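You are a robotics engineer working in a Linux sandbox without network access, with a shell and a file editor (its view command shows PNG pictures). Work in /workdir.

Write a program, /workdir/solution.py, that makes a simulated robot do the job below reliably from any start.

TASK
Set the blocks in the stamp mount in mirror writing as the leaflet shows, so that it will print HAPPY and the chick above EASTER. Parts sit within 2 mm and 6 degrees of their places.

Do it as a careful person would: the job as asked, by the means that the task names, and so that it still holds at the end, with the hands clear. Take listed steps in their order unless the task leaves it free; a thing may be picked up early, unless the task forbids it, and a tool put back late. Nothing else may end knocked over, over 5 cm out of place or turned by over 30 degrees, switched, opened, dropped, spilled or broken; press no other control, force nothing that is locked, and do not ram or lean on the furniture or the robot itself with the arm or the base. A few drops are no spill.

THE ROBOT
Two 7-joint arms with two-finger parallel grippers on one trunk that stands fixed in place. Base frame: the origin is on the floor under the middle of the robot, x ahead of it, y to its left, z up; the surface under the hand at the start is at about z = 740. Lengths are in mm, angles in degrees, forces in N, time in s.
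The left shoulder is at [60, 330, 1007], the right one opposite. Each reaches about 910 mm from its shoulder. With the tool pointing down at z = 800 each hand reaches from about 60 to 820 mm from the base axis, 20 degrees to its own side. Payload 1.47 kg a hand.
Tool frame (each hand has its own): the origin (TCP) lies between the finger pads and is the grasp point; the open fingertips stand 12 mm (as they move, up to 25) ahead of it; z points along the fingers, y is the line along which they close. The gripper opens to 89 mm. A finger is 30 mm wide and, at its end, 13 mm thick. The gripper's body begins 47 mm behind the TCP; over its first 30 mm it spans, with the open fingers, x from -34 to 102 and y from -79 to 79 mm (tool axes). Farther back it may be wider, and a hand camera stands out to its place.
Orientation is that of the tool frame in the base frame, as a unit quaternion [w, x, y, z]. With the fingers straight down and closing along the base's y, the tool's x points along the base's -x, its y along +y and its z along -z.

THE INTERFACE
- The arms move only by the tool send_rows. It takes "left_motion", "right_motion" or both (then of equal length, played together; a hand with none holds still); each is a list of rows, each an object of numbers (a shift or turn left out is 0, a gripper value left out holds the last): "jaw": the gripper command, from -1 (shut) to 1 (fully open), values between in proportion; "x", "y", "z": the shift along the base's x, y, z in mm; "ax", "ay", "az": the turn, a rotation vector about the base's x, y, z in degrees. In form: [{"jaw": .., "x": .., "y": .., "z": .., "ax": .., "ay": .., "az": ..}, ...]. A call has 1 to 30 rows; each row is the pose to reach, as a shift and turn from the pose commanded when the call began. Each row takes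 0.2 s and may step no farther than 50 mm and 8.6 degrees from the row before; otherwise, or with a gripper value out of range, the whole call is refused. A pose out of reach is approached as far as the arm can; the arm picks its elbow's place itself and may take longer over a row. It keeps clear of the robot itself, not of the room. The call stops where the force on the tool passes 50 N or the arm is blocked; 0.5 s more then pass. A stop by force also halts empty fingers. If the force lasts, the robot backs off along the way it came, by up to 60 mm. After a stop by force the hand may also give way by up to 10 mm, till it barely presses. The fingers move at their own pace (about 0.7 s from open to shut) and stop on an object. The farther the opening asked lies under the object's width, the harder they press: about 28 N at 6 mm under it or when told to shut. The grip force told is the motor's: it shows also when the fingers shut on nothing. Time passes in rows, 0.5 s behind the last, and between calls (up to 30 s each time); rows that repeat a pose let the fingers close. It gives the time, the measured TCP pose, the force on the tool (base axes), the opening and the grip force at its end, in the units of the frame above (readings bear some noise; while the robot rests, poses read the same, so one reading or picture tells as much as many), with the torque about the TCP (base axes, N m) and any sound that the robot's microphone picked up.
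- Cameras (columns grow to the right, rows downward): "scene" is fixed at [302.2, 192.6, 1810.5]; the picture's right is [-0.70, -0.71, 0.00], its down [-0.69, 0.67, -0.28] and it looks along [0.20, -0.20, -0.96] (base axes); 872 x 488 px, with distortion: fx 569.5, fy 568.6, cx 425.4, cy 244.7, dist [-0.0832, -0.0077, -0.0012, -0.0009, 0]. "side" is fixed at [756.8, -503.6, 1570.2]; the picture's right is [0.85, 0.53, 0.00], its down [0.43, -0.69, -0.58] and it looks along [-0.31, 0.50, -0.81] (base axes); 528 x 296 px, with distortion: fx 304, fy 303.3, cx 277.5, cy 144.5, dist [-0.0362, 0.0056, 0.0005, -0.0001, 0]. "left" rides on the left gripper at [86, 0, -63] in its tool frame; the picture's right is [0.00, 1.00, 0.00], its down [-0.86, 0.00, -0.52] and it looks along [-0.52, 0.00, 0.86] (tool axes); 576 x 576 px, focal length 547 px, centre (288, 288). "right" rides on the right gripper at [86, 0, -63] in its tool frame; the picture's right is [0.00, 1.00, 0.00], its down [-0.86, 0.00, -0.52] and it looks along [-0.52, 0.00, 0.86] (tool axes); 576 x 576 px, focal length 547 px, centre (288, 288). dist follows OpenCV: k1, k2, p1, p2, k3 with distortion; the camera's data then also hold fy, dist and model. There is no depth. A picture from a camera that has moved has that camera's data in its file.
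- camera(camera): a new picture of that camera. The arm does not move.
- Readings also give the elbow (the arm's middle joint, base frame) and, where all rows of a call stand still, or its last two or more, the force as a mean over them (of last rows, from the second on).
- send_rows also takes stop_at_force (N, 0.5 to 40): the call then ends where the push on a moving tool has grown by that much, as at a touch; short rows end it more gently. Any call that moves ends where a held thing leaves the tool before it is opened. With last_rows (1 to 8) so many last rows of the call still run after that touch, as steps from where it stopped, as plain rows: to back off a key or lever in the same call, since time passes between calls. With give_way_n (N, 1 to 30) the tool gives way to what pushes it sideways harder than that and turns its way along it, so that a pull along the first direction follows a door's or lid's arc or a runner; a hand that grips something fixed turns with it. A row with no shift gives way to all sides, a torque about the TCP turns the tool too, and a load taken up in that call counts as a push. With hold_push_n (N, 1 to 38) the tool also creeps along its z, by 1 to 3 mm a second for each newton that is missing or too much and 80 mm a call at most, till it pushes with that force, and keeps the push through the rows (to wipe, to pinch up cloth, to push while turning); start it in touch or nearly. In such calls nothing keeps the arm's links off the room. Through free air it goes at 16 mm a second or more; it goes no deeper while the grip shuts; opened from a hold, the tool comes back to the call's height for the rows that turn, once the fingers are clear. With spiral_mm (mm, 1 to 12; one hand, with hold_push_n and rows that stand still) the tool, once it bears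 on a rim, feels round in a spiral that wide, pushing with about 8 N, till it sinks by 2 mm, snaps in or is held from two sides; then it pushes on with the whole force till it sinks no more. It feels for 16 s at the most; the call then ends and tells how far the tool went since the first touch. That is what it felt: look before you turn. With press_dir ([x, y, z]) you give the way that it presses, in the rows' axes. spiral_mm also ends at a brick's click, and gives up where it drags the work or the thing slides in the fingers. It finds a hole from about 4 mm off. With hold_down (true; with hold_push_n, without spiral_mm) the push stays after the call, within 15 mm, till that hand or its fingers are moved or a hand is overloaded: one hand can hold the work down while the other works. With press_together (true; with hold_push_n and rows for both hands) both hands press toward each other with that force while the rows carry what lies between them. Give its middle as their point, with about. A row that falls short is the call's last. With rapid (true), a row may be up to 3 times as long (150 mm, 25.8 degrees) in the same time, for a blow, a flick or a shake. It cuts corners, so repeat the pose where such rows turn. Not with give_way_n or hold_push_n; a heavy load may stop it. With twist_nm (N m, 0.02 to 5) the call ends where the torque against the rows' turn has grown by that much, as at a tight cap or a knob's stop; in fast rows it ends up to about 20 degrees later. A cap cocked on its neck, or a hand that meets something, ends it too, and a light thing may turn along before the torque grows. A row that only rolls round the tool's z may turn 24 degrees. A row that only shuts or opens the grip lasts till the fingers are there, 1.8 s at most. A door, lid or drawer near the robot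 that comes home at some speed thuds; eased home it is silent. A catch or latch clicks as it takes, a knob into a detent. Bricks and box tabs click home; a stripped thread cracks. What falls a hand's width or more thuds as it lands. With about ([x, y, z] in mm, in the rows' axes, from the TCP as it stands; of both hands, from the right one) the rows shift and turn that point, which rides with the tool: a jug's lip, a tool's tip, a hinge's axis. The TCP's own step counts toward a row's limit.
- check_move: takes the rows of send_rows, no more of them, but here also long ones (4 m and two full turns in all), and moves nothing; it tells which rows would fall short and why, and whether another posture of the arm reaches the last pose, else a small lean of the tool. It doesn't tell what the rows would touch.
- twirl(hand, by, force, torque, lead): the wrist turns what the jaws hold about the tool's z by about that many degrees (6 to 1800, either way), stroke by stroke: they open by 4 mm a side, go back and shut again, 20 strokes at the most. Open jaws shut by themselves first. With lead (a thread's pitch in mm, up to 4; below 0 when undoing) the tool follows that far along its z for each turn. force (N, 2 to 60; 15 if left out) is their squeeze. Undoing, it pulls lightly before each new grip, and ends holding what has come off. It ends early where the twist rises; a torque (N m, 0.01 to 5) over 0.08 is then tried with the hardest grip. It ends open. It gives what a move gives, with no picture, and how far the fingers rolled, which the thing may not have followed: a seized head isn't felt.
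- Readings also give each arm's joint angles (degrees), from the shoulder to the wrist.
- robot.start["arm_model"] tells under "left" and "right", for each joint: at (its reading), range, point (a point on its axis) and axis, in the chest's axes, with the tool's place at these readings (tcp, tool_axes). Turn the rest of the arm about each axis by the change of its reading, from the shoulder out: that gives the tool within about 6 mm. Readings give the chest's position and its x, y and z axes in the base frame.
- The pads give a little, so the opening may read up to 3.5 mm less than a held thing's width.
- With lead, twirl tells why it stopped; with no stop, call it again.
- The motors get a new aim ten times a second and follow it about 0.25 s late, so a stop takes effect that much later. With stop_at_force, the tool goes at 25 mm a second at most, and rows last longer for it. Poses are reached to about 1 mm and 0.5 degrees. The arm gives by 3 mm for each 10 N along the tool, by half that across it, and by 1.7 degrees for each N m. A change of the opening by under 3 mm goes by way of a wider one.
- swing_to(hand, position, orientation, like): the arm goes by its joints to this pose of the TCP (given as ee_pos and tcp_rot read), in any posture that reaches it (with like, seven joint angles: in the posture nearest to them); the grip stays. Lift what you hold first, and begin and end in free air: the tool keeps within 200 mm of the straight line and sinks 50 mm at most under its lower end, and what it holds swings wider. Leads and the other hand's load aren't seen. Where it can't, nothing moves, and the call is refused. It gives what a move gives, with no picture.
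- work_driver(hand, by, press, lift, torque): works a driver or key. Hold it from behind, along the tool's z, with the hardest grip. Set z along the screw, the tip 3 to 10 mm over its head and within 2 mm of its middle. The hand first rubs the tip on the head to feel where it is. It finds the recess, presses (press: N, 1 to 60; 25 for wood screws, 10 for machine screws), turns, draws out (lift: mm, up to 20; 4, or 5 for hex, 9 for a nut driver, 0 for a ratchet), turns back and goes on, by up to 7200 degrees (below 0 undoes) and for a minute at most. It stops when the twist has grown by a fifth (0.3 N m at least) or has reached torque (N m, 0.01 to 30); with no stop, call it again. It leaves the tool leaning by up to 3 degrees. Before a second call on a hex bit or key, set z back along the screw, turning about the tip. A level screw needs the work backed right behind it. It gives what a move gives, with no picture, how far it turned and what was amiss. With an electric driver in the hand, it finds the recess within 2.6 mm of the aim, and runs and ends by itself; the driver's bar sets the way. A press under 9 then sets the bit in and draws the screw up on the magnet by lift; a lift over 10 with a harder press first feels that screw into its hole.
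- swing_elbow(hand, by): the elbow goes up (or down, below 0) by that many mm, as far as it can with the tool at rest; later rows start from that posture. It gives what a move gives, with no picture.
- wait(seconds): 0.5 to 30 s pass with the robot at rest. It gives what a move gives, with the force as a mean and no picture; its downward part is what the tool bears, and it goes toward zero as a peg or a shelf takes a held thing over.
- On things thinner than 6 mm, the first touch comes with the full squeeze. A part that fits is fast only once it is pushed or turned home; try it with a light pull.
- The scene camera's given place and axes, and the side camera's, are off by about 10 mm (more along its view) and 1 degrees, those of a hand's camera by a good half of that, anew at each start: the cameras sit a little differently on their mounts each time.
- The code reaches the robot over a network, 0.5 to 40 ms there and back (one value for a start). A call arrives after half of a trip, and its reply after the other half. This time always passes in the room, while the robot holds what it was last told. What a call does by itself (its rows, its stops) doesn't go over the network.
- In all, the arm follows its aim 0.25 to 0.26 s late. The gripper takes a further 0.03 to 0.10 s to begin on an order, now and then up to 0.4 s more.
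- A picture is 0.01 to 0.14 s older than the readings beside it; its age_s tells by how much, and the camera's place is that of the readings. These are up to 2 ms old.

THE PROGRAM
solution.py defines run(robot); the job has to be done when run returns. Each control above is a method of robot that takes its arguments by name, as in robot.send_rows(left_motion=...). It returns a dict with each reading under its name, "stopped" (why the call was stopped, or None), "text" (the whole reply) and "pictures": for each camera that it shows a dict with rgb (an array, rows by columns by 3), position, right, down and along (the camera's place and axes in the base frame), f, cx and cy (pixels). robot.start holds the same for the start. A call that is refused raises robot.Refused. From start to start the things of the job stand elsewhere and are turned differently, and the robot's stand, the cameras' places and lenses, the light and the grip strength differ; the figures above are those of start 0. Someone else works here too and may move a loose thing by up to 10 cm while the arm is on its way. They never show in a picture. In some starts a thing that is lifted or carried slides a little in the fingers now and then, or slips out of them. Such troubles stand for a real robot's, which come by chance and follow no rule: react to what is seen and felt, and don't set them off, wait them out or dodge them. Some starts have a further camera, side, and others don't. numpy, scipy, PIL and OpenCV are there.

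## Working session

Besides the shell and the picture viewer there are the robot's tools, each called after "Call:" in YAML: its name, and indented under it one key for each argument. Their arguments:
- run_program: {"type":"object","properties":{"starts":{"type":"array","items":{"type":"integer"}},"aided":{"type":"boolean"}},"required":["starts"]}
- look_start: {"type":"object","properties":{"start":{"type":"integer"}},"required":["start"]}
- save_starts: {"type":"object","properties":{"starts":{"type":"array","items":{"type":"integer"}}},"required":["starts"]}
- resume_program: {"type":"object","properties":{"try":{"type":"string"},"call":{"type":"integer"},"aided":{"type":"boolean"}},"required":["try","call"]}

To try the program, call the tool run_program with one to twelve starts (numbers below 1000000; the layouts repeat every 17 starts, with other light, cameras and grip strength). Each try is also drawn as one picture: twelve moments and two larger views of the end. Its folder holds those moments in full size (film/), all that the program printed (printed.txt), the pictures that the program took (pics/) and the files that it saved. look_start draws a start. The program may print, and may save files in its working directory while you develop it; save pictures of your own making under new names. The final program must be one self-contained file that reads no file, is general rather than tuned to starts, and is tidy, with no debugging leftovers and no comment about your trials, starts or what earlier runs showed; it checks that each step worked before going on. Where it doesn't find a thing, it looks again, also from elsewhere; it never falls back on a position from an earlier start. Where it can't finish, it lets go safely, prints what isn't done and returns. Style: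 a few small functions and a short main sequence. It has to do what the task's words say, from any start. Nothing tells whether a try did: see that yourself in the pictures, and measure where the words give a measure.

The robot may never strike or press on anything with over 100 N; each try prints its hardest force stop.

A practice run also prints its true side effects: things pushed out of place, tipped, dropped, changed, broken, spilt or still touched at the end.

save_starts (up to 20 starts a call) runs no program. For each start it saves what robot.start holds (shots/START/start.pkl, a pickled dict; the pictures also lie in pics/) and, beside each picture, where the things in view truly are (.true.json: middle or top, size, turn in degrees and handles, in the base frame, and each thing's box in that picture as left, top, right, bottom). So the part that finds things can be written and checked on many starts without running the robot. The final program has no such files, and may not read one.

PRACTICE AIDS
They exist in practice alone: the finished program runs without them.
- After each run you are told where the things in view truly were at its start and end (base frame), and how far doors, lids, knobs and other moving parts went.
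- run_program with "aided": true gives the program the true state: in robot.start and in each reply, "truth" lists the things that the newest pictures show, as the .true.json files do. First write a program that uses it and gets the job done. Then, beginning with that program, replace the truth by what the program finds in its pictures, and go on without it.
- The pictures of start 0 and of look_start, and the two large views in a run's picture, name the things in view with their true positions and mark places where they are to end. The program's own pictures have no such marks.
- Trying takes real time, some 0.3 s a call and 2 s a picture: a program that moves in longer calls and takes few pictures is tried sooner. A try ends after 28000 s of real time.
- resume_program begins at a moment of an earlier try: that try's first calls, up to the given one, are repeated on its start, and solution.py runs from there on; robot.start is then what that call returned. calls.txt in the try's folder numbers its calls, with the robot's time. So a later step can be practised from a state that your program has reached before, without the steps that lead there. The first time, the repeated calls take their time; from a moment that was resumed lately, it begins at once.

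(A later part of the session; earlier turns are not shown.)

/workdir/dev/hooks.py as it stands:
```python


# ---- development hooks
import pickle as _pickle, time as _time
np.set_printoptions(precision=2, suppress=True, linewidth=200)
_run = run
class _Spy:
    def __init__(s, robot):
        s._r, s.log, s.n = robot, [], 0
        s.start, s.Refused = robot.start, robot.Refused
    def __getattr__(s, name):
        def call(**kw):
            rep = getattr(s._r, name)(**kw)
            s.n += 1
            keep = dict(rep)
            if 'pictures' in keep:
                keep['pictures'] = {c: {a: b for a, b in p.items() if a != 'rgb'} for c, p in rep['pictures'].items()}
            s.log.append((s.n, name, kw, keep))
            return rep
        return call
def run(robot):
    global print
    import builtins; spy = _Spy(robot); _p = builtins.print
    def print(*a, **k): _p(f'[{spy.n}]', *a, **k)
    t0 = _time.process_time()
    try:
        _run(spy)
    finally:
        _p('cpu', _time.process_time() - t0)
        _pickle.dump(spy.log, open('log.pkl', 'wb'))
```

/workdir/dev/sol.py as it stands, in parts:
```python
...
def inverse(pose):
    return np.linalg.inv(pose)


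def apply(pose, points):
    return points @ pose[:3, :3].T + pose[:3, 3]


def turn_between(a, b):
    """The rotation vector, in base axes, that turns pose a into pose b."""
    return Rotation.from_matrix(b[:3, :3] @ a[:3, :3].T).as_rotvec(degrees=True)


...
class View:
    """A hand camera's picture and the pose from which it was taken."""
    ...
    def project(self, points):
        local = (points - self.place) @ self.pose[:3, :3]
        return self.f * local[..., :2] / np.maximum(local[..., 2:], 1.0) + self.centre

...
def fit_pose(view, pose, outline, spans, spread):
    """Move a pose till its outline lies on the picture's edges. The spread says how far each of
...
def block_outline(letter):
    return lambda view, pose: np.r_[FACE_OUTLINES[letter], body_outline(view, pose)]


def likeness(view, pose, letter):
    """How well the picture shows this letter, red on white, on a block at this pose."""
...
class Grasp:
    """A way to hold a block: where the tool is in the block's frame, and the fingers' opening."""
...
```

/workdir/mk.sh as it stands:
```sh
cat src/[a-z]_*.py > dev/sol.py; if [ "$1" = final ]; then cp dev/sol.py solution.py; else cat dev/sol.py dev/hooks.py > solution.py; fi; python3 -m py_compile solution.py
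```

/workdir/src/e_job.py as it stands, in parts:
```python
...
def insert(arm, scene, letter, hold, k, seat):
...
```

```bash
cd /workdir; cat src/e_job.py; cat runs/005_start0/printed.txt
```

```text
# ---------------------------------------------------------------- what is known of the scene

class Block:
    def __init__(self, letter, pose, reach):
        self.letter, self.pose, self.reach = letter, pose, reach  # reach: from how far it was seen


class Scene:
    def __init__(self):
        self.mount = None
        self.leaflet = None
        self.blocks = []

    def level(self, height):
        """The base z of a height in the mount's frame."""
        return self.mount[2, 3] + height

    def seat(self, k):
        """The pose of a block that sits rightly in pocket k."""
        return self.mount @ shift(*POCKETS[k]) @ turn(z=-90) @ shift(z=BLOCK[2] - POCKET[2])

    def seats(self, k):
        turns = (0, 180) if TEXT[k] in SAME_WHEN_TURNED else (0,)
        return [self.seat(k) @ turn(z=t) for t in turns]

    def sits_in(self, block, k):
        return block.letter == TEXT[k] and any(
            distance(block.pose, seat) < 3.5 and angle(block.pose, seat) < 6 for seat in self.seats(k))

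    def is_filled(self, k):
        return any(self.sits_in(block, k) for block in self.blocks)

    def loose(self):
        return [b for b in self.blocks if not any(self.sits_in(b, k) for k in range(len(TEXT)))]

    def obstacles(self, but=None):
        table = (self.mount @ shift(z=TABLE_LEVEL - 50), np.array([2000, 2000, 50]))
        boxes = [table] + [(self.mount @ shift(*middle), half) for middle, half in (MOUNT, BOARD)]
        boxes += [(b.pose @ shift(z=0.8), BLOCK + [0, 0, 0.8]) for b in self.blocks if b is not but]
        return boxes + ([self.leaflet] if self.leaflet else [])

    def on_leaflet(self, view, pixels):
        """Whether a pixel shows the leaflet, clear of any block that stands before it."""
        if self.leaflet is None:
            return False
        pose, half = self.leaflet
        local = apply(inverse(pose), view.on_level(pixels, self.level(TABLE_LEVEL + 38)))[0]
        return local[0] > -half[0] and abs(local[1]) < 1.6 * half[1]

    def rest_on_ground(self, view, pose):
        """Slide a block along the line of sight onto the level on which it must be standing."""
        reach = np.linalg.norm(pose[:3, 3] - view.place)
        x, y, z = apply(inverse(self.mount), pose[:3, 3])
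        levels = [BOARD_LEVEL] if np.all(abs([x, y] - BOARD[0][:2]) < BOARD[1][:2] - 12) else [BOARD_LEVEL, TABLE_LEVEL]
        if np.all(abs([x, y] - MOUNT[0][:2]) < MOUNT[1][:2]):
            levels = [0.0, -POCKET[2]]
        z = min((self.level(h) + BLOCK[2] for h in levels), key=lambda h: abs(h - pose[2, 3]))
        if tilt(pose) > 2 or abs(z - pose[2, 3]) > 1.2e-4 * reach ** 2:
            return pose
        face = view.project(apply(pose, PLATE[None] * [0, 0, 1]))
        return make_pose(pose[:3, :3], view.on_level(face, z + PLATE[2])[0] - [0, 0, PLATE[2]])

    def observe(self, view):
        """Note the blocks in a picture, and give them back."""
        seen = []
        for letter, pose in find_blocks(view, lambda pixels: not self.on_leaflet(view, pixels)):
            pose = self.rest_on_ground(view, pose)
            seen.append(self.note(Block(letter, pose, np.linalg.norm(pose[:3, 3] - view.place))))
        return seen

    def note(self, block):
        """Put a sighting in the place of older ones, unless a much closer one agrees with it."""
        for old in [b for b in self.blocks if distance(b.pose, block.pose) < 19]:
            self.blocks.remove(old)
            if (old.letter == block.letter and old.reach < 0.8 * block.reach
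                    and distance(old.pose, block.pose) < 0.025 * block.reach):
                block = old
        self.blocks.append(block)
        if sum(b.letter == block.letter for b in self.blocks) > TEXT.count(block.letter):
            stale = [b for b in self.loose() + self.blocks if b.letter == block.letter and b is not block]
            self.blocks.remove(stale[0])
        return block

    def forget(self, block):
        self.blocks = [b for b in self.blocks if b is not block]


# ---------------------------------------------------------------- looking

def view_pose(arm, point, yaw, reach, lean=0.0):
    """The tool's pose from which its camera has a point in the middle of the picture."""
    axes = tool_down(yaw, lean)
    camera = axes @ make_pose(CAMERA_AXES, CAMERA_AT)
    return arm.within_reach(shift(*point - camera[:3, 3] - reach * camera[:3, 2]) @ axes)


def look_at(arm, point, winding, reach, lean=0.0):
    pose = view_pose(arm, point, arm.bearing(point) + winding, reach, lean)
    for _ in range(3):
        pose = view_pose(arm, point, arm.bearing(pose[:3, 3]) + winding, reach, lean)
    arm.travel(pose, TABLE_Z + 130, gap=89)
    return arm.look()


def side_winding(arm, amount):
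    """A turn of the wrist that swings the camera towards the other arm by this much."""
    return amount if arm.sign > 0 else 360 - amount


def search_mount(arm):
    for y, x in itertools.product((0, 150, -130, 320), (480, 340, 600)):
        view = look_at(arm, np.array([x, y * arm.sign, TABLE_Z]), side_winding(arm, 35), 480)
        mount = find_mount(view, MOUNT_OUTLINE)
        if mount is not None:
            return mount
    return None


def calibrate_camera(arm, scene):
    """Look at the mount from all round; this gives the camera's true place and the mount's."""
    sightings = []
    for winding, lean, aside in ((40, 0, 0), (90, 22, 35), (90, -15, -35), (150, 0, 0), (215, 0, 0)):
        point = apply(scene.mount, np.array([aside, 0.0, 0.0]))
        view = look_at(arm, point, side_winding(arm, winding), 240, lean)
        pose = find_mount(view, MOUNT_OUTLINE)
        if pose is not None:
            sightings.append((view, pose))
    if len(sightings) < 4:
        raise Trouble("the mount is not seen well enough")
    error, mount, misfit = calibrate(sightings, MOUNT_OUTLINE)
    print("calibrated", arm.side, error.round(2), mount[:3, 3].round(2), turn_between(np.eye(4), mount).round(2), misfit, len(sightings))
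    if misfit > 1.0:
        raise Trouble("the views of the mount disagree")
    arm.camera_error, scene.mount = error, mount


def survey(arm, scene):
    """Pictures of this arm's half of the board."""
    return [look_at(arm, apply(scene.mount, np.array([0.0, y * arm.sign, BOARD_LEVEL])), side_winding(arm, 30), 440)
            for y in (100, 320)]


# ---------------------------------------------------------------- handling a block

def use(arm, arms):
    for other in arms:
        if other is not arm:
            other.park()
    return arm


def choose_grasp(arms, scene, block, k):
    """The cheapest (cost, arm, grasp, seat) for a block; no seat where it has to be set down first."""
    best, obstacles = (np.inf, None, None, None), scene.obstacles(but=block)
    for grasp, arm in itertools.product(GRASPS, arms):
        pose = block.pose @ grasp.tool
        cost = grasp.cost + strain(arm, pose) - 0.002 * arm.sign * pose[1, 3]
        if cost >= best[0]:
            continue
        options = [(12.0, None)]
        if grasp.fits_mount and k is not None:
            options += [(strain(arm, seat @ grasp.tool), seat) for seat in scene.seats(k)]
        extra, seat = min(options, key=lambda option: option[0])
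        if cost + extra < best[0]:
            cost += extra + tightness(pose, grasp.boxes, obstacles)
            if cost < best[0]:
                best = (cost, arm, grasp, seat)
    return best


def carry_height(scene):
    """The TCP's height at which a held block passes over everything on the board."""
    return scene.level(72)


def approach(arms, scene, block, k):
    """Hover over a block till a close look confirms the plan for it."""
    hover = None
    for _ in range(5):
        cost, arm, grasp, seat = choose_grasp(arms, scene, block, k)
        if arm is None:
            raise Trouble(f"no room to take hold of {block.letter}")
        wanted = arm.within_reach(block.pose @ grasp.tool @ shift(z=-66))
        if hover is not None and distance(arm.pose, wanted) < 15 and angle(arm.pose, wanted) < 12:
            return block, arm, grasp, seat
        hover = wanted
        use(arm, arms).travel(hover, carry_height(scene), gap=70)
        same = [b for b in scene.observe(arm.look()) if b.letter == block.letter and b in scene.loose()]
        if not same:
            scene.forget(block)
            raise Trouble(f"{block.letter} is not where it was")
        block = min(same, key=lambda b: distance(b.pose, block.pose))
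    raise Trouble(f"no steady view of {block.letter}")


def pick(arm, scene, block, grasp):
    """Take hold of a block and lift it; gives its pose in the tool's frame."""
    pose = block.pose @ grasp.tool
    above = pose @ shift(z=-22)
    arm.move(above, gap=grasp.opening)
    arm.settle(above, 0.8, 3)
    stopped = arm.slide(pose[:3, 3] - arm.pose[:3, 3], pace=5, stop_at_force=4)
    if stopped and distance(arm.pose, pose) > 3:
        raise Trouble(f"the fingers met something on the way to {block.letter}")
    arm.open_to(grasp.width - 8)
    print("  grip", arm.gap, (arm.pose[:3, 3] - pose[:3, 3]).round(1), arm.force)
    if not -4 < arm.gap - grasp.width < 2:
        raise Trouble(f"{block.letter} is not between the fingers")
    hold = inverse(arm.pose) @ block.pose
    hold[1, 3] = 0
    scene.forget(block)
    arm.rise(carry_height(scene))
    return hold


def measure_hold(arm, view, letter, hold):
    """The held block's pose in the tool's frame, as the picture shows it."""
    pose, support = fit_pose(view, view.tool @ hold, block_outline(letter), (6, 3, 2, 1.5), [3, 3, 3, 2, 2, 2])
    like = likeness(view, pose, letter)
    new = inverse(view.tool) @ pose
    print("  hold", new[:3, 3].round(2), "moved", (new[:3, 3] - hold[:3, 3]).round(2), turn_between(hold, new).round(2), round(support, 2), round(like, 2), arm.gap)
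    if support < 0.6 or like < 0.75:
        raise Trouble(f"{letter} is not in the hand")
    return new


def insert(arm, scene, letter, hold, k, seat):
    place = inverse(scene.mount) @ seat
    target = scene.mount @ shift(z=POCKET[2] + 24) @ place @ inverse(hold)
    arm.travel(target, carry_height(scene))
    view = arm.look()
    hold = measure_hold(arm, view, letter, hold)
    outline = np.concatenate([STRIPE_OUTLINE] + [o for i, o in enumerate(POCKET_OUTLINES) if not scene.is_filled(i)])
    mount, support = fit_pose(view, scene.mount, lambda *_: outline, (4, 2, 1.5), [1, 1, 0.3, 0.05, 0.05, 0.3])
    print("  mount", (mount @ place)[:3, 3] - (scene.mount @ place)[:3, 3], turn_between(scene.mount, mount), support)
    for attempt in range(4):
        over = mount @ shift(z=POCKET[2] + 2.5) @ place @ inverse(hold)
        arm.move(over)
        if attempt == 0:
            view = arm.look()
            hold = measure_hold(arm, view, letter, hold)
            over = mount @ shift(z=POCKET[2] + 2.5) @ place @ inverse(hold)
        arm.settle(over, 0.35, 5)
        before = (arm.pose[:3, 3] - over[:3, 3]).round(2)
        stopped = arm.slide([0, 0, -20], pace=4, stop_at_force=4)
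        after = (arm.pose[:3, 3] - over[:3, 3]).round(2)
        print("  insert", attempt, before, after, bool(stopped), arm.force)
        if after[2] < -10:
            break
    else:
        arm.send(np.zeros((4, 6)), hold_push_n=6, spiral_mm=3)
        print("  spiral", (arm.pose[:3, 3] - over[:3, 3]).round(2), arm.reply["text"].split("\n")[-1])
    arm.open_to(34)
    arm.rise(carry_height(scene))
    for b in scene.observe(arm.look()):
        if b.letter == letter:
            print("  seen", (inverse(seat) @ b.pose)[:3, 3].round(2), turn_between(seat, b.pose).round(1))


def free_spot(arms, arm, scene, grasp, k):
    """A pose on the board where this hand can set its block down, to be taken straight to pocket k."""
    best, obstacles = (np.inf, None), scene.obstacles()
    plain = [g for g in GRASPS if g.cost == 0 and g.fits_mount]
    for x, y in itertools.product(range(-110, 161, 30), range(-360, 361, 30)):
        spot = scene.mount @ shift(x, y, BOARD_LEVEL + BLOCK[2])
        room = clearance(spot @ shift(z=60), [(np.eye(4), np.array([1, 1, 60]))], obstacles[1:2] + obstacles[3:])
        way = 0.005 * distance(spot, arm.pose) + 0.1 * max(70 - room, 0)
        if room < 42 or way > best[0]:
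            continue
        for yaw in range(0, 360, 30):
            pose = spot @ turn(z=yaw)
            onward = 0 if k is None else min(strain(a, pose @ g.tool) + strain(a, seat @ g.tool)
                                             for a in arms for g in plain for seat in scene.seats(k))
            cost = way + onward + strain(arm, pose @ grasp.tool) + 0.003 * angle(arm.pose, pose @ grasp.tool)
            if cost < best[0]:
                cost += tightness(pose @ grasp.tool, grasp.boxes, obstacles)
                if cost < best[0]:
                    best = (cost, pose)
    return best[1]


def set_down(arm, scene, letter, hold, spot, grasp):
    arm.travel(shift(z=45) @ spot @ inverse(hold), carry_height(scene))
    hold = measure_hold(arm, arm.look(), letter, hold)
    arm.move(shift(z=5) @ spot @ inverse(hold))
    arm.slide([0, 0, -14], pace=4, stop_at_force=3)
    scene.note(Block(letter, arm.pose @ hold, 300))
    arm.open_to(grasp.width + 10)
    arm.rise(carry_height(scene))


def fill(arms, scene, k):
    letter = TEXT[k]
    candidates = [b for b in scene.loose() if b.letter == letter]
    if not candidates:
        raise Trouble(f"no {letter} is known")
    block = min(candidates, key=lambda b: choose_grasp(arms, scene, b, k)[0])
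    block, arm, grasp, seat = approach(arms, scene, block, k)
    print(letter, arm.side, block.pose[:3, 3].round(1), round(heading(block.pose[:3, 0])), round(tilt(block.pose)), "cost", grasp.cost, "direct", seat is not None,
          "room", clearance(block.pose @ grasp.tool, grasp.boxes, scene.obstacles(block)).round(1), arm.joints)
    hold = pick(arm, scene, block, grasp)
    if seat is None:
        set_down(arm, scene, letter, hold, free_spot(arms, arm, scene, grasp, k), grasp)
    else:
        insert(arm, scene, letter, hold, k, seat)


def run(robot):
    arms, scene = [Arm(robot, "right"), Arm(robot, "left")], Scene()
    views = []
    for arm in arms:
        arm.park()
    for arm in arms:
        use(arm, arms)
        if scene.mount is None:
            scene.mount = search_mount(arm)
        calibrate_camera(arm, scene)
        views += survey(arm, scene)
    box = leaflet_box(np.concatenate([paper_foot(view, scene.mount) for view in views]))
    scene.leaflet = box and (scene.mount @ box[0], box[1])
    print("leaflet", scene.leaflet[0][:3, 3], scene.leaflet[1])
    for view in views:
        scene.observe(view)
    for b in scene.blocks:
        print(b.letter, b.pose[:3, 3].round(1), round(heading(b.pose[:3, 0])), round(tilt(b.pose)))
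    for k in range(len(TEXT)):
        for _ in range(3):
            if not scene.is_filled(k):
                try:
                    fill(arms, scene, k)
                except Trouble as trouble:
                    print("TROUBLE", trouble, [a.reply["text"].split("\n")[-1] for a in arms])
                    for arm in arms:
                        if arm.pose[2, 3] < carry_height(scene) - 10:
                            arm.open_to(36)
                            arm.rise(carry_height(scene))
    for arm in arms:
        arm.park()
[16] calibrated right [ 3.05 -3.25  5.18  0.11 -0.67 -0.29  0.83] [500.98  25.28 785.57] [0.01 0.11 0.26] 0.26250257306070773 5
[33] calibrated left [ 3.32  0.9  -3.11  0.17 -0.4  -0.68  0.21] [501.07  25.2  785.79] [0.13 0.16 0.23] 0.3232293657150427 5
[38] leaflet [844.86 -67.27 857.67] [ 40.   216.82 170.  ]
[38] E [347.  -99.8 754.8] 169 0
[38] Y [600.6  39.5 762.8] -28 0
[38] H [648.7  40.8 762.8] 14 0
[38] E [ 665.2 -295.7  762.8] 118 0
[38] S [ 617.7 -171.5  762.8] -162 0
[38] T [394.6  68.5 762.8] 51 0
[38] P [382.7  21.9 762.8] 82 0
[38] * [ 539.7 -100.5  762.8] -92 0
[38] A [501.4 225.2 762.8] -60 0
[38] A [633.1 202.9 780.2] -145 3
[38] P [603.2 364.7 762.8] -50 0
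[38] R [682.6 219.8 771.9] -1 6
[41] H left [649.6  40.6 762.8] -165 0 cost 0.0 direct True room 14.9 [29.6 43.1 -5.1 73.1  4.  63.6 38.2]
[46]   grip 27.1 [ 0.8  0.9 -0.3] [-0.7  0.3 -0.2]
[50]   hold [-1.48 -0.44 27.91] moved [-0.49 -0.44  0.1 ] [-0.11 -0.51 -0.52] 0.53 0.85 27.1
[50] TROUBLE H is not in the hand ['chest axes: [[1.0, 0.0, 0.0], [0.0, 1.0, 0.0], [0.0, 0.0, 1.0]]', 'chest axes: [[1.0, 0.0, 0.0], [0.0, 1.0, 0.0], [0.0, 0.0, 1.0]]']
[50] TROUBLE no H is known ['chest axes: [[1.0, 0.0, 0.0], [0.0, 1.0, 0.0], [0.0, 0.0, 1.0]]', 'chest axes: [[1.0, 0.0, 0.0], [0.0, 1.0, 0.0], [0.0, 0.0, 1.0]]']
[50] TROUBLE no H is known ['chest axes: [[1.0, 0.0, 0.0], [0.0, 1.0, 0.0], [0.0, 0.0, 1.0]]', 'chest axes: [[1.0, 0.0, 0.0], [0.0, 1.0, 0.0], [0.0, 0.0, 1.0]]']
[53] A left [500.4 224.5 762.8] -61 0 cost 0.0 direct True room 18.0 [ 44.2   6.3 -30.9 130.2   4.5  44.2 129.7]
[58]   grip 26.9 [ 0.6  0.3 -0.7] [0.4 0.2 0.7]
[62]   hold [ 0.75 -0.28 25.89] moved [ 0.88 -0.28 -1.51] [ 0.16 -1.48  0.46] 0.59 0.91 26.9
[62] TROUBLE A is not in the hand ['chest axes: [[1.0, 0.0, 0.0], [0.0, 1.0, 0.0], [0.0, 0.0, 1.0]]', 'chest axes: [[1.0, 0.0, 0.0], [0.0, 1.0, 0.0], [0.0, 0.0, 1.0]]']
[65] TROUBLE no room to take hold of A ['chest axes: [[1.0, 0.0, 0.0], [0.0, 1.0, 0.0], [0.0, 0.0, 1.0]]', 'chest axes: [[1.0, 0.0001, 0.0001], [-0.0001, 1.0, -0.0001], [-0.0001, 0.0001, 1.0]]']
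[68] TROUBLE no room to take hold of A ['chest axes: [[1.0, 0.0, 0.0], [0.0, 1.0, 0.0], [0.0, 0.0, 1.0]]', 'chest axes: [[1.0, 0.0, 0.0], [0.0, 1.0, 0.0], [0.0, 0.0, 1.0]]']
[71] P left [602.1 363.6 762.8] -49 2 cost 0.0 direct True room 17.2 [ 27.2  25.1 -34.5 107.6  17.8  52.7 114.7]
[74]   grip 27.4 [ 0.8 -0.2  0.1] [-0.4  0.3  1. ]
[78]   hold [ 0.51 -0.5  28.41] moved [-0.07 -0.5   0.21] [ 0.41  0.06 -0.63] 0.66 0.88 27.4
[78]   mount [-0.54  0.2   0.37] [-0.01  0.01 -0.01] 0.7886904761904762
[80]   hold [ 0.3  -0.51 28.66] moved [-0.21 -0.01  0.25] [-0.02  0.26 -0.08] 0.63 0.88 27.4
[86]   insert 0 [ 0.34  0.37 -1.13] [ -0.16   0.07 -15.73] True [-0.5 -0.1  0.6]
[89]   seen [-0.34 -0.74  0.1 ] [-0.1 -0.2 -0. ]
[91] P left [381.9  21.6 762.8] 82 0 cost 0.0 direct True room 17.4 [ 60.4   4.4 -16.5 130.9   1.5  44.9 124.8]
[95]   grip 26.8 [ 0.  -0.7  0.6] [-0.6 -0.1 -0.7]
[100]   hold [-0.51 -0.25 32.65] moved [-1.09 -0.25  3.94] [-0.44  9.86 -0.59] 0.44 0.44 26.8
[100] TROUBLE P is not in the hand ['chest axes: [[1.0, 0.0, 0.0], [0.0, 1.0, 0.0], [0.0, 0.0, 1.0]]', 'chest axes: [[1.0, 0.0, 0.0], [0.0, 1.0, 0.0], [0.0, 0.0, 1.0]]']
[100] TROUBLE no P is known ['chest axes: [[1.0, 0.0, 0.0], [0.0, 1.0, 0.0], [0.0, 0.0, 1.0]]', 'chest axes: [[1.0, 0.0, 0.0], [0.0, 1.0, 0.0], [0.0, 0.0, 1.0]]']
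[100] TROUBLE no P is known ['chest axes: [[1.0, 0.0, 0.0], [0.0, 1.0, 0.0], [0.0, 0.0, 1.0]]', 'chest axes: [[1.0, 0.0, 0.0], [0.0, 1.0, 0.0], [0.0, 0.0, 1.0]]']
[103] Y left [601.8  39.3 762.8] -28 0 cost 0.0 direct True room 13.5 [ 38.3  33.5 -13.1  89.9   8.8  57.   -5.5]
[107]   grip 27.0 [ 0.1 -1.4 -1.4] [ 1.   0.5 -0.2]
[111]   hold [-1.85 -0.33 27.62] moved [-1.04 -0.33  0.92] [-1.01 -0.2  -0.13] 0.62 0.9 27.0
[111]   mount [ 0.34 -0.6   0.18] [-0.   -0.    0.04] 0.66015625
[112] TROUBLE the left hand did not get to its goal: fell short ['chest axes: [[1.0, 0.0, 0.0], [0.0, 1.0, 0.0], [0.0, 0.0, 1.0]]', 'chest axes: [[1.0, 0.0, -0.0001], [0.0, 1.0, 0.0], [0.0001, 0.0, 1.0]]']
[114] TROUBLE no Y is known ['chest axes: [[1.0, 0.0, 0.0], [0.0, 1.0, 0.0], [0.0, 0.0, 1.0]]', 'chest axes: [[1.0, 0.0, 0.0], [0.0, 1.0, 0.0], [0.0, 0.0, 1.0]]']
[116] TROUBLE no Y is known ['chest axes: [[1.0, 0.0, 0.0], [0.0, 1.0, 0.0], [0.0, 0.0, 1.0]]', 'chest axes: [[1.0, 0.0, 0.0], [0.0, 1.0, 0.0], [0.0, 0.0, 1.0]]']
[122] * right [ 538.6 -102.6  762.8] -92 2 cost 0.0 direct True room 13.4 [-13.4  25.   43.  111.  -21.2  52.  132.3]
[127]   grip 27.2 [ 0.2  0.5 -0.5] [0.5 0.1 0. ]
[131]   hold [ 0.08  0.11 27.84] moved [-0.42  0.11  0.24] [-1.21 -1.34 -0.78] 0.66 0.72 27.2
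[131] TROUBLE * is not in the hand ['chest axes: [[1.0, 0.0, 0.0], [0.0, 1.0, 0.0], [0.0, 0.0, 1.0]]', 'chest axes: [[1.0, 0.0, 0.0], [0.0, 1.0, 0.0], [0.0, 0.0, 1.0]]']
[131] TROUBLE no * is known ['chest axes: [[1.0, 0.0, 0.0], [0.0, 1.0, 0.0], [0.0, 0.0, 1.0]]', 'chest axes: [[1.0, 0.0, 0.0], [0.0, 1.0, 0.0], [0.0, 0.0, 1.0]]']
[131] TROUBLE no * is known ['chest axes: [[1.0, 0.0, 0.0], [0.0, 1.0, 0.0], [0.0, 0.0, 1.0]]', 'chest axes: [[1.0, 0.0, 0.0], [0.0, 1.0, 0.0], [0.0, 0.0, 1.0]]']
[134] E right [ 664.2 -298.2  762.8] 117 0 cost 0.0 direct True room 19.6 [-28.7  39.8  41.4  89.9 -28.9  61.2  82.9]
[138]   grip 26.8 [0.4 0.2 2.7] [-0.5 -0.5 -0.2]
[140] TROUBLE the right hand did not get to its goal: stopped in row 10 (right hand): the held thing left the tool; the commanded pose is now the measured one ['stopped in row 10 (right hand): the held thing left the tool; the commanded pose is now the measured one', 'chest axes: [[1.0, 0.0, 0.0], [0.0, 1.0, 0.0], [0.0, 0.0, 1.0]]']
[143] E right [346.5 -99.6 754.8] 171 0 cost 0.0 direct True room 10.3 [-78.6  18.2 116.7 146.7 -23.7  44.2  67.9]
[149]   grip 27.2 [-0.3  0.8  1.4] [-0.5 -0.2  0.3]
[153]   hold [ 0.96 -0.14 28.14] moved [ 0.55 -0.14 -1.37] [ 0.12 -4.04  0.47] 0.7 0.84 27.2
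[153]   mount [-0.07  0.64  0.17] [-0.01  0.   -0.06] 0.24170616113744076
[155]   hold [ 0.91 -0.05 28.03] moved [-0.05  0.09 -0.11] [-0.41 -0.4  -0.18] 0.66 0.84 27.2
[157]   insert 0 [ 0.14 -0.26 -0.55] [ 0.54 -0.36 -0.65] True [ 0.  -0.4  1. ]
[164]   insert 1 [ 0.04 -1.06 -0.75] [ 0.54 -0.16 -0.75] True [ 0.1 -0.4  1.4]
[168]   insert 2 [0.04 0.34 1.15] [ 0.44  0.14 -0.85] True [ 0.  -0.8  0.7]
[171]   insert 3 [ 0.34  0.04 -0.75] [ 0.34 -0.06 -0.85] True [-0.5 -0.2  0.3]
[172]   spiral [ -3.36  -0.26 -13.75] stopped in row 4 (right hand): it sank and bears again, or is held from two sides; the commanded pose is now the measured one
[175]   seen [ 0.06 -2.94  0.07] [-0.1 -0.2 -0.1]
[180] TROUBLE no room to take hold of A ['chest axes: [[1.0, -0.0001, 0.0], [0.0001, 1.0, 0.0], [0.0, 0.0, 1.0]]', 'chest axes: [[1.0, -0.0001, 0.0001], [0.0001, 1.0, 0.0], [-0.0001, 0.0, 1.0]]']
[183] TROUBLE no room to take hold of A ['chest axes: [[1.0, -0.0001, 0.0], [0.0001, 1.0, 0.0], [0.0, 0.0, 1.0]]', 'chest axes: [[1.0, 0.0, -0.0001], [0.0, 1.0, 0.0], [0.0001, 0.0, 1.0]]']
[185] TROUBLE no room to take hold of A ['chest axes: [[1.0, -0.0001, 0.0], [0.0001, 1.0, 0.0], [0.0, 0.0, 1.0]]', 'chest axes: [[1.0, 0.0, 0.0], [0.0, 1.0, 0.0], [0.0, 0.0, 1.0]]']
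[190] S right [ 617.2 -171.5  762.8] 18 0 cost 0.0 direct True room 19.2 [ -3.2  28.7  22.4  99.2 -12.9  54.6   5.8]
[195]   grip 27.1 [ 0.5 -0.5  0.3] [-0.2  0.1 -0.3]
[199]   hold [-0.11  0.03 27.93] moved [ 0.43  0.03 -0.47] [-0.73 -0.84 -0.97] 0.66 0.9 27.1
[199]   mount [-0.11 -0.8   0.2 ] [0.01 0.   0.13] 0.08695652173913043
[200] TROUBLE the right hand did not get to its goal: fell short ['chest axes: [[1.0, 0.0, 0.0003], [0.0, 1.0, -0.0001], [-0.0003, 0.0001, 1.0]]', 'chest axes: [[1.0, 0.0, 0.0], [0.0, 1.0, 0.0], [0.0, 0.0, 1.0]]']
[202] TROUBLE no S is known ['chest axes: [[1.0, 0.0, 0.0], [0.0, 1.0, 0.0], [0.0, 0.0, 1.0]]', 'chest axes: [[1.0, 0.0, 0.0], [0.0, 1.0, 0.0], [0.0, 0.0, 1.0]]']
[204] TROUBLE no S is known ['chest axes: [[1.0, 0.0, 0.0], [0.0, 1.0, 0.0], [0.0, 0.0, 1.0]]', 'chest axes: [[1.0, 0.0, 0.0], [0.0, 1.0, 0.0], [0.0, 0.0, 1.0]]']
[209] T left [392.2  67.6 762.8] 51 0 cost 0.0 direct True room 13.7 [  7.6   1.3  30.1 135.2  -0.9  43.9 -90.7]
[214]   grip 27.1 [0.5 0.3 0.7] [ 0.1 -0.3  0.3]
[219]   hold [ 0.33 -0.52 29.47] moved [-0.35 -0.52  0.67] [ 0.52 -0.18 -0.4 ] 0.63 0.87 27.1
[219]   mount [-0.69  0.45  0.05] [-0.   -0.    0.03] 0.1935483870967742
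[221]   hold [ 1.33 -0.37 28.85] moved [ 1.01  0.14 -0.61] [-0.43  1.41  0.2 ] 0.6 0.87 27.1
[221] TROUBLE T is not in the hand ['chest axes: [[1.0, 0.0, 0.0], [0.0, 1.0, 0.0], [0.0, 0.0, 1.0]]', 'chest axes: [[1.0, 0.0, 0.0], [0.0, 1.0, 0.0], [0.0, 0.0, 1.0]]']
[223] TROUBLE no T is known ['chest axes: [[1.0, 0.0, 0.0], [0.0, 1.0, 0.0], [0.0, 0.0, 1.0]]', 'chest axes: [[1.0, 0.0, 0.0], [0.0, 1.0, 0.0], [0.0, 0.0, 1.0]]']
[223] TROUBLE no T is known ['chest axes: [[1.0, 0.0, 0.0], [0.0, 1.0, 0.0], [0.0, 0.0, 1.0]]', 'chest axes: [[1.0, 0.0, 0.0], [0.0, 1.0, 0.0], [0.0, 0.0, 1.0]]']
[228] E right [ 628.1 -250.   762.8] 145 0 cost 0.0 direct True room 19.4 [ -8.6  28.4  19.3  99.  -11.1  54.7  49.7]
[233]   grip 26.6 [-1.5  0.2  0.5] [-0.1 -0.4 -0.5]
[237]   hold [ 1.3  -0.22 29.42] moved [-0.06 -0.22  0.81] [0.33 4.03 0.05] 0.5 0.58 26.6
[237] TROUBLE E is not in the hand ['chest axes: [[1.0, 0.0, 0.0], [0.0, 1.0, 0.0], [0.0, 0.0, 1.0]]', 'chest axes: [[1.0, 0.0, 0.0], [0.0, 1.0, 0.0], [0.0, 0.0, 1.0]]']
[237] TROUBLE no E is known ['chest axes: [[1.0, 0.0, 0.0], [0.0, 1.0, 0.0], [0.0, 0.0, 1.0]]', 'chest axes: [[1.0, 0.0, 0.0], [0.0, 1.0, 0.0], [0.0, 0.0, 1.0]]']
[237] TROUBLE no E is known ['chest axes: [[1.0, 0.0, 0.0], [0.0, 1.0, 0.0], [0.0, 0.0, 1.0]]', 'chest axes: [[1.0, 0.0, 0.0], [0.0, 1.0, 0.0], [0.0, 0.0, 1.0]]']
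[242] R left [690.6 217.1 762.8] -3 0 cost 0.0 direct True room 8.1 [  0.   39.6  14.2  80.1 -10.5  61.3  12.3]
[246]   grip 27.1 [ 0.1  1.  -0.7] [ 0.1 -0.5  0.3]
[248] TROUBLE the left hand did not get to its goal: stopped in row 2 (left hand): the held thing left the tool; the commanded pose is now the measured one ['chest axes: [[1.0, 0.0, 0.0], [0.0, 1.0, -0.0001], [0.0, 0.0001, 1.0]]', 'stopped in row 2 (left hand): the held thing left the tool; the commanded pose is now the measured one']
[248] TROUBLE no R is known ['chest axes: [[1.0, 0.0, 0.0], [0.0, 1.0, -0.0001], [0.0, 0.0001, 1.0]]', 'stopped in row 2 (left hand): the held thing left the tool; the commanded pose is now the measured one']
[248] TROUBLE no R is known ['chest axes: [[1.0, 0.0, 0.0], [0.0, 1.0, -0.0001], [0.0, 0.0001, 1.0]]', 'stopped in row 2 (left hand): the held thing left the tool; the commanded pose is now the measured one']
cpu 31.489895421000003
```

```bash
cd /workdir; ls runs/005_start0 runs/005_start0/pics | head -100; cat dev/base.py
```

```text
runs/005_start0:
calls.txt
film
film.png
log.pkl
pics
printed.txt
solution.py

runs/005_start0/pics:
000_left.json
000_left.png
000_right.json
000_right.png
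000_scene.json
000_scene.png
000_side.json
000_side.png
008_right.json
008_right.png
010_right.json
010_right.png
012_right.json
012_right.png
015_right.json
015_right.png
017_right.json
017_right.png
020_right.json
020_right.png
024_right.json
024_right.png
026_right.json
026_right.png
032_left.json
032_left.png
034_left.json
034_left.png
037_left.json
037_left.png
039_left.json
039_left.png
042_left.json
042_left.png
046_left.json
046_left.png
048_left.json
048_left.png
052_left.json
052_left.png
063_left.json
063_left.png
066_left.json
066_left.png
077_left.json
077_left.png
081_left.json
081_left.png
085_left.json
085_left.png
089_left.json
089_left.png
098_left.json
098_left.png
100_left.json
100_left.png
110_left.json
110_left.png
112_left.json
112_left.png
123_left.json
123_left.png
126_left.json
126_left.png
135_left.json
135_left.png
148_right.json
148_right.png
158_right.json
158_right.png
161_right.json
161_right.png
171_right.json
171_right.png
182_right.json
182_right.png
184_right.json
184_right.png
206_right.json
206_right.png
212_left.json
212_left.png
215_left.json
215_left.png
217_left.json
217_left.png
223_right.json
223_right.png
233_right.json
233_right.png
import numpy as np, pickle, time
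from scipy.spatial.transform import Rotation as Rot
LOG=[]
def Rq(q): return Rot.from_quat([q[1],q[2],q[3],q[0]])
DOWN=Rot.from_quat([0,1,0,0])
def down(yaw,tx=0,ty=0): return Rot.from_euler('z',yaw,degrees=True)*Rot.from_rotvec([tx,ty,0],degrees=True)*DOWN
class B:
    def __init__(s,robot):
        s.r=robot; s.s=dict(robot.start); s.cmd={h:s.pose(h) for h in('left','right')}
    def upd(s,rep):
        s.s.update(rep); return rep
    def pose(s,h): return np.array(s.s[h+'_ee_pos']),Rq(s.s[h+'_tcp_rot'])
    def move(s,h,p=None,R=None,jaw=None,step=40,hold=1,**kw):
        p0,R0=s.cmd[h]
        p=p0 if p is None else np.array(p,float); R=R0 if R is None else R
        d=p-p0; rv=(R*R0.inv()).as_rotvec(degrees=True)
        n=int(max(1,np.ceil(np.linalg.norm(d)/step),np.ceil(np.linalg.norm(rv)/8.0)))
        rows=[]
        for i in list(range(1,n+1))+[n]*hold:
            f=i/n
            row=dict(zip(('x','y','z','ax','ay','az'),map(float,np.r_[d*f,rv*f])))
            if jaw is not None: row['jaw']=jaw
            rows.append(row)
        rep=s.upd(s.r.send_rows(**{h+'_motion':rows},**kw))
        p1,R1=s.pose(h)
        s.cmd[h]=(p,R) if not rep['stopped'] else (p1,R)
        print(h,'->',p.round(1),'err',(p1-p).round(1),'rot err',(R1*R.inv()).as_rotvec(degrees=True).round(2),'stop',rep['stopped'],'gap',rep[h+'_finger_gap'],'F',rep[h+'_ft_force'],'t',rep['t'], 'J',rep[h+'_joint angles'], rep['text'].split('chest axes')[1].split('\n')[1:])
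        return rep
    def pic(s,c,tag=''):
        rep=s.r.camera(camera=c)
        LOG.append((tag,c,rep,{k:v for k,v in s.s.items() if k!='pictures'})); return rep
    def look(s,h,M,R,dist,tag,**k):
        cam=np.array(M)-R.apply([-0.52,0,0.86])*dist
        s.move(h,cam-R.apply([86,0,-63]),R,**k); return s.pic(h,tag)
def save(): pickle.dump(LOG,open('log.pkl','wb'))
```

```bash
cd /workdir; cat > dev/mont.py <<'EOF'
import sys, cv2, numpy as np, glob
# usage: mont.py run out cols scale n1 n2 ...
run, out, cols, scale = sys.argv[1], sys.argv[2], int(sys.argv[3]), float(sys.argv[4])
ims=[]
for n in sys.argv[5:]:
    f=glob.glob(f'{run}/pics/{int(n):03d}_*.png')[0]
    im=cv2.imread(f); im=cv2.resize(im,(int(576*scale),int(576*scale)),interpolation=cv2.INTER_AREA)
    cv2.putText(im,n,(5,20),0,0.7,(0,255,255),2); ims.append(im)
while len(ims)%cols: ims.append(np.zeros_like(ims[0]))
cv2.imwrite(out,np.vstack([np.hstack(ims[i:i+cols]) for i in range(0,len(ims),cols)]))
EOF
python3 dev/mont.py runs/005_start0 v/m1.png 3 1 50 78 100 131 153 237
```

```text
Traceback (most recent call last):
  File "/workdir/dev/mont.py", line 6, in <module>
    f=glob.glob(f'{run}/pics/{int(n):03d}_*.png')[0]
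      ~~~~~~~~~~~~~~~~~~~~~~~~~~~~~~~~~~~~~~~~~~~^^^
IndexError: list index out of range
```

View /workdir/v/m1.png

```text
The path /workdir/v/m1.png does not exist. Please provide a valid path.
```

```bash
cd /workdir; head -70 runs/005_start0/calls.txt | cut -c1-160; python3 - <<'EOF'
import pickle
L=pickle.load(open('runs/005_start0/log.pkl','rb'))
print([(n,k['camera']) for n,name,k,r in L if name=='camera'])
for n,name,k,r in L:
    if name=='camera': print(r); break
EOF
cat runs/005_start0/pics/008_right.json
```

```text
1 3.3 s send_rows
2 5.8 s swing_to
3 8.0 s send_rows
4 9.2 s swing_to
5 12.9 s send_rows
6 12.9 s camera
7 15.0 s send_rows
8 15.0 s camera
9 17.8 s send_rows
10 17.8 s camera
11 20.0 s send_rows
12 20.0 s camera
13 23.0 s send_rows
14 23.0 s camera
15 25.6 s send_rows
16 25.6 s camera
17 31.1 s send_rows
18 32.2 s send_rows
19 32.2 s camera
20 34.5 s send_rows
21 34.5 s camera
22 36.7 s send_rows
23 38.6 s swing_to
24 42.7 s send_rows
25 42.7 s camera
26 46.3 s send_rows
27 46.3 s camera
28 48.5 s send_rows
29 48.5 s camera
30 51.6 s send_rows
31 51.6 s camera
32 54.2 s send_rows
33 54.2 s camera
34 59.9 s send_rows
35 61.0 s send_rows
36 61.0 s camera
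37 62.6 s send_rows
38 62.6 s camera
39 76.4 s send_rows
40 77.1 s send_rows
41 77.1 s camera
42 78.8 s send_rows
43 79.5 s send_rows
44 80.2 s send_rows
45 81.8 s send_rows
46 83.1 s send_rows
47 84.3 s send_rows
48 87.0 s send_rows
49 87.7 s send_rows
50 87.7 s camera
51 88.7 s send_rows
52 90.8 s send_rows
53 90.8 s camera
54 92.2 s send_rows
55 92.9 s send_rows
56 93.6 s send_rows
57 95.1 s send_rows
58 96.6 s send_rows
59 97.7 s send_rows
60 99.7 s send_rows
61 100.3 s send_rows
62 100.3 s camera
63 101.2 s send_rows
64 103.5 s send_rows
65 103.5 s camera
66 109.7 s send_rows
67 110.8 s send_rows
68 110.8 s camera
69 116.5 s send_rows
70 120.2 s send_rows
[(6, 'right'), (8, 'right'), (10, 'right'), (12, 'right'), (14, 'right'), (16, 'right'), (19, 'right'), (21, 'right'), (25, 'left'), (27, 'left'), (29, 'left'), (31, 'left'), (33, 'left'), (36, 'left'), (38, 'left'), (41, 'left'), (50, 'left'), (53, 'left'), (62, 'left'), (65, 'left'), (68, 'left'), (71, 'left'), (78, 'left'), (80, 'left'), (89, 'left'), (91, 'left'), (100, 'left'), (103, 'left'), (111, 'left'), (122, 'right'), (131, 'right'), (134, 'right'), (143, 'right'), (153, 'right'), (155, 'right'), (175, 'right'), (180, 'left'), (183, 'left'), (185, 'left'), (190, 'right'), (199, 'right'), (209, 'left'), (219, 'left'), (221, 'left'), (228, 'right'), (237, 'right'), (242, 'left')]
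{'stopped': None, 'text': 'taken', 'taken': '', 'pictures': {'right': {'position': array([ 241.2,  -59. , 1151.1]), 'right': array([-0.2317,  0.9728, -0.0024]), 'down': array([0.8339, 0.1998, 0.5145]), 'along': array([ 0.501 ,  0.1172, -0.8575]), 'f': 547.1, 'cx': 288.0, 'cy': 288.0, 'age_s': 0.021}}}
{"position": [241.2, -59.0, 1151.1], "right": [-0.2317, 0.9728, -0.0024], "down": [0.8339, 0.1998, 0.5145], "along": [0.501, 0.1172, -0.8575], "f": 547.1, "cx": 288.0, "cy": 288.0, "age_s": 0.021}
```

```bash
cd /workdir; cat > dev/rl.py <<'EOF'
import pickle, glob, os, cv2, numpy as np
def load(run):
    """call number -> (picture dict with rgb, last reading before it, side)"""
    L=pickle.load(open(f'{run}/log.pkl','rb'))
    files=sorted((f for f in glob.glob(f'{run}/pics/*.png') if not os.path.basename(f).startswith('000_')), key=lambda f:int(os.path.basename(f).split('_')[0]))
    cams=[e for e in L if e[1]=='camera']
    files=files[len(files)-len(cams):]
    out={}; last=None; i=0
    for n,name,k,r in L:
        if name=='camera':
            p=dict(r['pictures'][k['camera']]); p['file']=files[i]; i+=1
            out[n]=(p,last,k['camera'])
        elif 'left_ee_pos' in r: last=r
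    return L,out
def rgb(p):
    p=dict(p); p['rgb']=cv2.imread(p['file'])[...,::-1].copy(); return p
EOF
cat > dev/mont.py <<'EOF'
import sys, cv2, numpy as np, glob
sys.path.insert(0,'dev'); import rl
# usage: mont.py run out cols scale n1 n2 ...
run, out, cols, scale = sys.argv[1], sys.argv[2], int(sys.argv[3]), float(sys.argv[4])
L,P=rl.load(run)
ims=[]
for n in (sys.argv[5:] or P):
    im=cv2.imread(P[int(n)][0]['file']); im=cv2.resize(im,(int(576*scale),int(576*scale)),interpolation=cv2.INTER_AREA)
    cv2.putText(im,str(n),(5,20),0,0.7,(0,255,255),2); ims.append(im)
while len(ims)%cols: ims.append(np.zeros_like(ims[0]))
cv2.imwrite(out,np.vstack([np.hstack(ims[i:i+cols]) for i in range(0,len(ims),cols)]))
EOF
python3 dev/mont.py runs/005_start0 v/m1.png 3 1 50 78 100 131 153 237
```

```text
(no output)
```

View /workdir/v/m1.png

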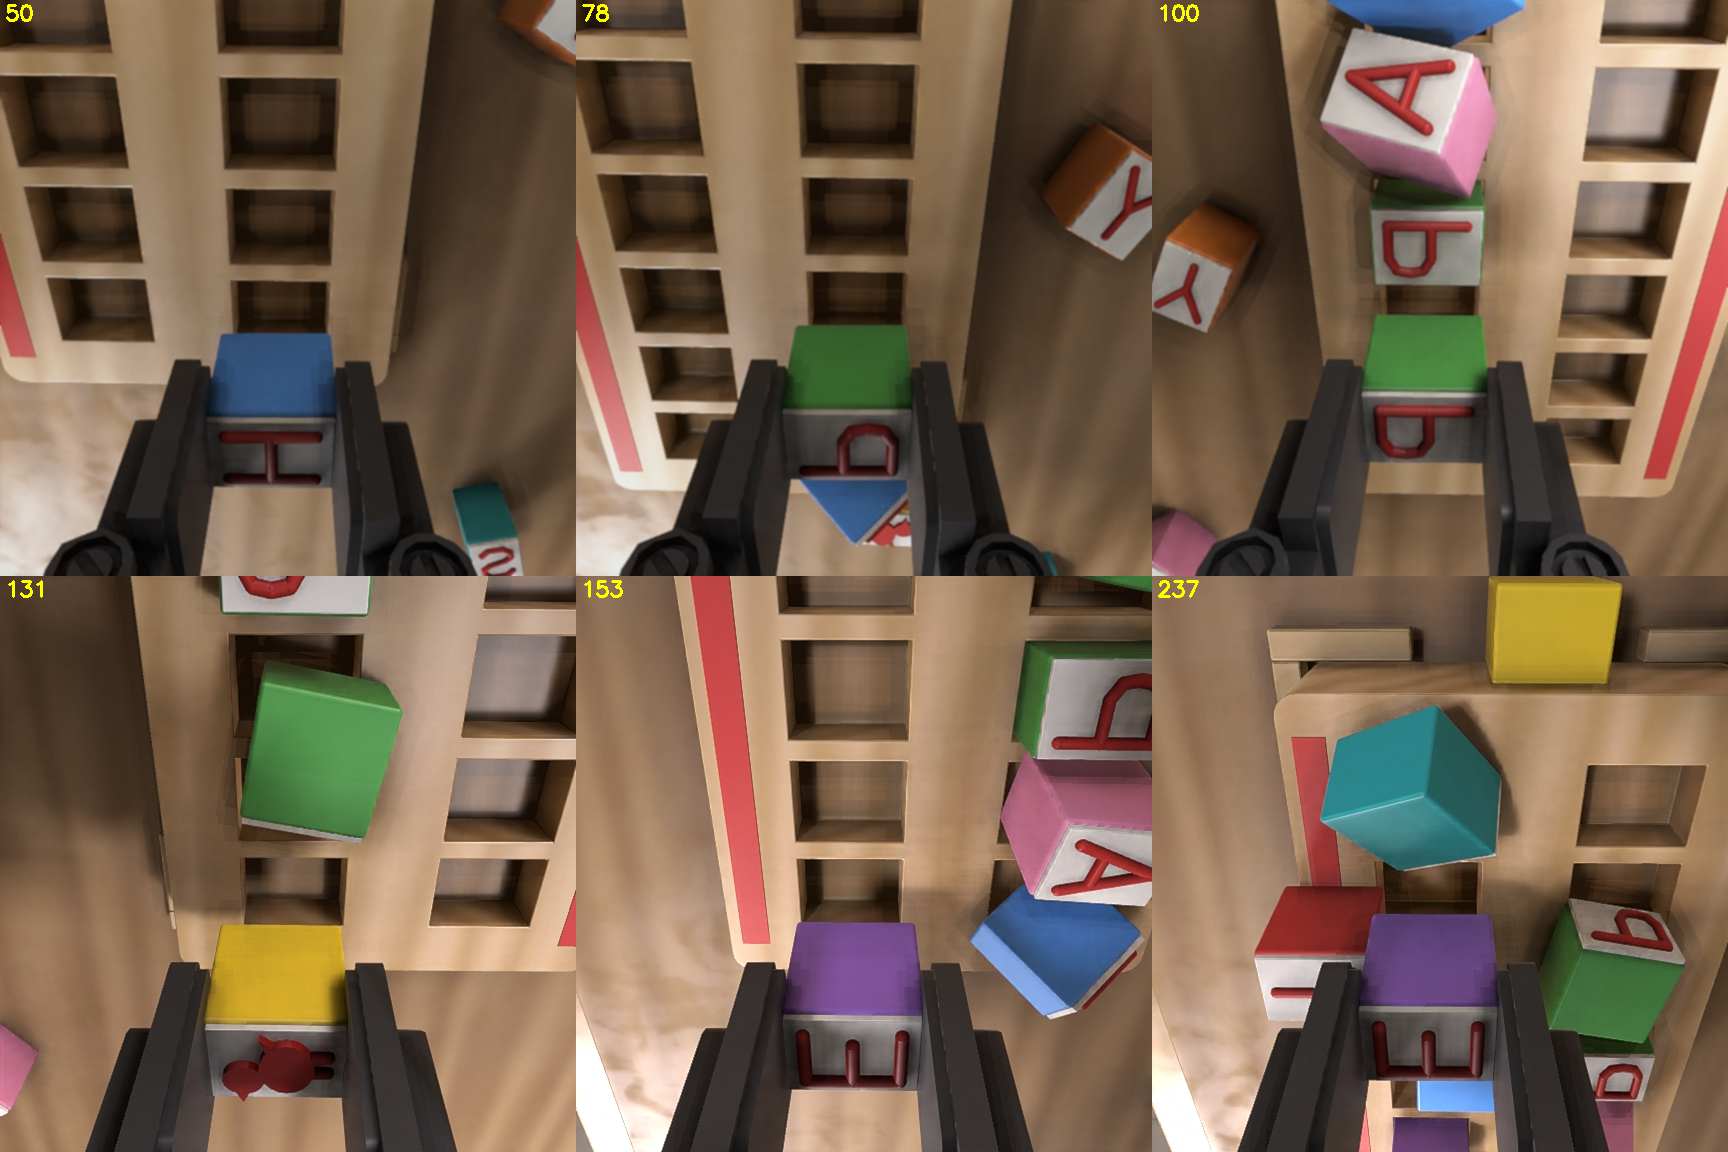

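```bash
cd /workdir; sh mk.sh; cat > dev/th.py <<'EOF'
import sys; sys.path.insert(0,'dev')
from sol import *; import rl
np.set_printoptions(precision=2,suppress=True,linewidth=200)
L,P=rl.load('runs/005_start0')
ERR={'right':np.array([3.05,-3.25,5.18,0.11,-0.67,-0.29,0.83]),'left':np.array([3.32,0.9,-3.11,0.17,-0.4,-0.68,0.21])}
def view(n):
    p,last,side=P[n]; return View(rl.rgb(p),last[side+'_ee_pos'],ERR[side])
def draw(v,pose,rows,S=3,box=(200,300,360,500),col=(0,255,255)):
    im=cv2.resize(v.rgb.astype(np.uint8)[box[1]:box[3],box[0]:box[2],::-1],None,fx=S,fy=S,interpolation=cv2.INTER_CUBIC)
    for q in v.project(apply(pose,rows[:,:3])):
        cv2.circle(im,tuple(np.round((q-box[:2]+0.5)*S-0.5).astype(int)),1,col,-1)
    return im
if __name__=='__main__':
  ims=[]
  for n,l,q in ((50,'H',0),(78,'P',0),(100,'P',2),(131,'*',0),(153,'E',0),(237,'E',0),(219,'T',0),(199,'S',0)):
    v=view(n); best=None
    for qq in (0,2):
        g=Grasp(qq,0,5,12,0); hold=inverse(g.tool)
        pose,s=fit_pose(v,v.tool@hold,block_outline(l),(8,6,3,2,1.5),[3,3,3,2,2,2])
        if best is None or s>best[0]: best=(s,pose,hold)
    s,pose,hold=best
    print(n,l,round(s,2),(inverse(v.tool)@pose)[:3,3],turn_between(hold,inverse(v.tool)@pose),likeness(v,pose,l))
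    ims.append(draw(v,pose,block_outline(l)(v,pose)))
  cv2.imwrite('v/h.png',np.vstack([np.hstack(ims[:4]),np.hstack(ims[4:])]))
EOF
python3 dev/th.py
```

```text
50 H 0.48 [ 0.11 -0.28 26.18] [-0.08 -3.32 -0.56] 0.7203645432150616
78 P 0.66 [ 0.51 -0.49 28.42] [ 0.51 -0.   -0.44] 0.8818268030670386
100 P 0.46 [-0.63 -0.25 32.82] [-0.5   9.76 -0.61] 0.45130291975051273
131 * 0.65 [ 0.07  0.13 27.84] [-1.08 -1.29 -0.5 ] 0.7249395184557575
153 E 0.7 [ 0.97 -0.13 28.12] [ 0.22 -4.06  0.42] 0.8366939037815815
237 E 0.44 [-0.13 -0.54 29.97] [1.58 1.75 1.  ] 0.34762989947387835
219 T 0.63 [ 0.32 -0.51 29.48] [ 0.39  0.13 -0.38] 0.8664254964580262
199 S 0.68 [-0.23  0.06 28.02] [-0.62 -1.22 -0.93] 0.8951357756083803
```

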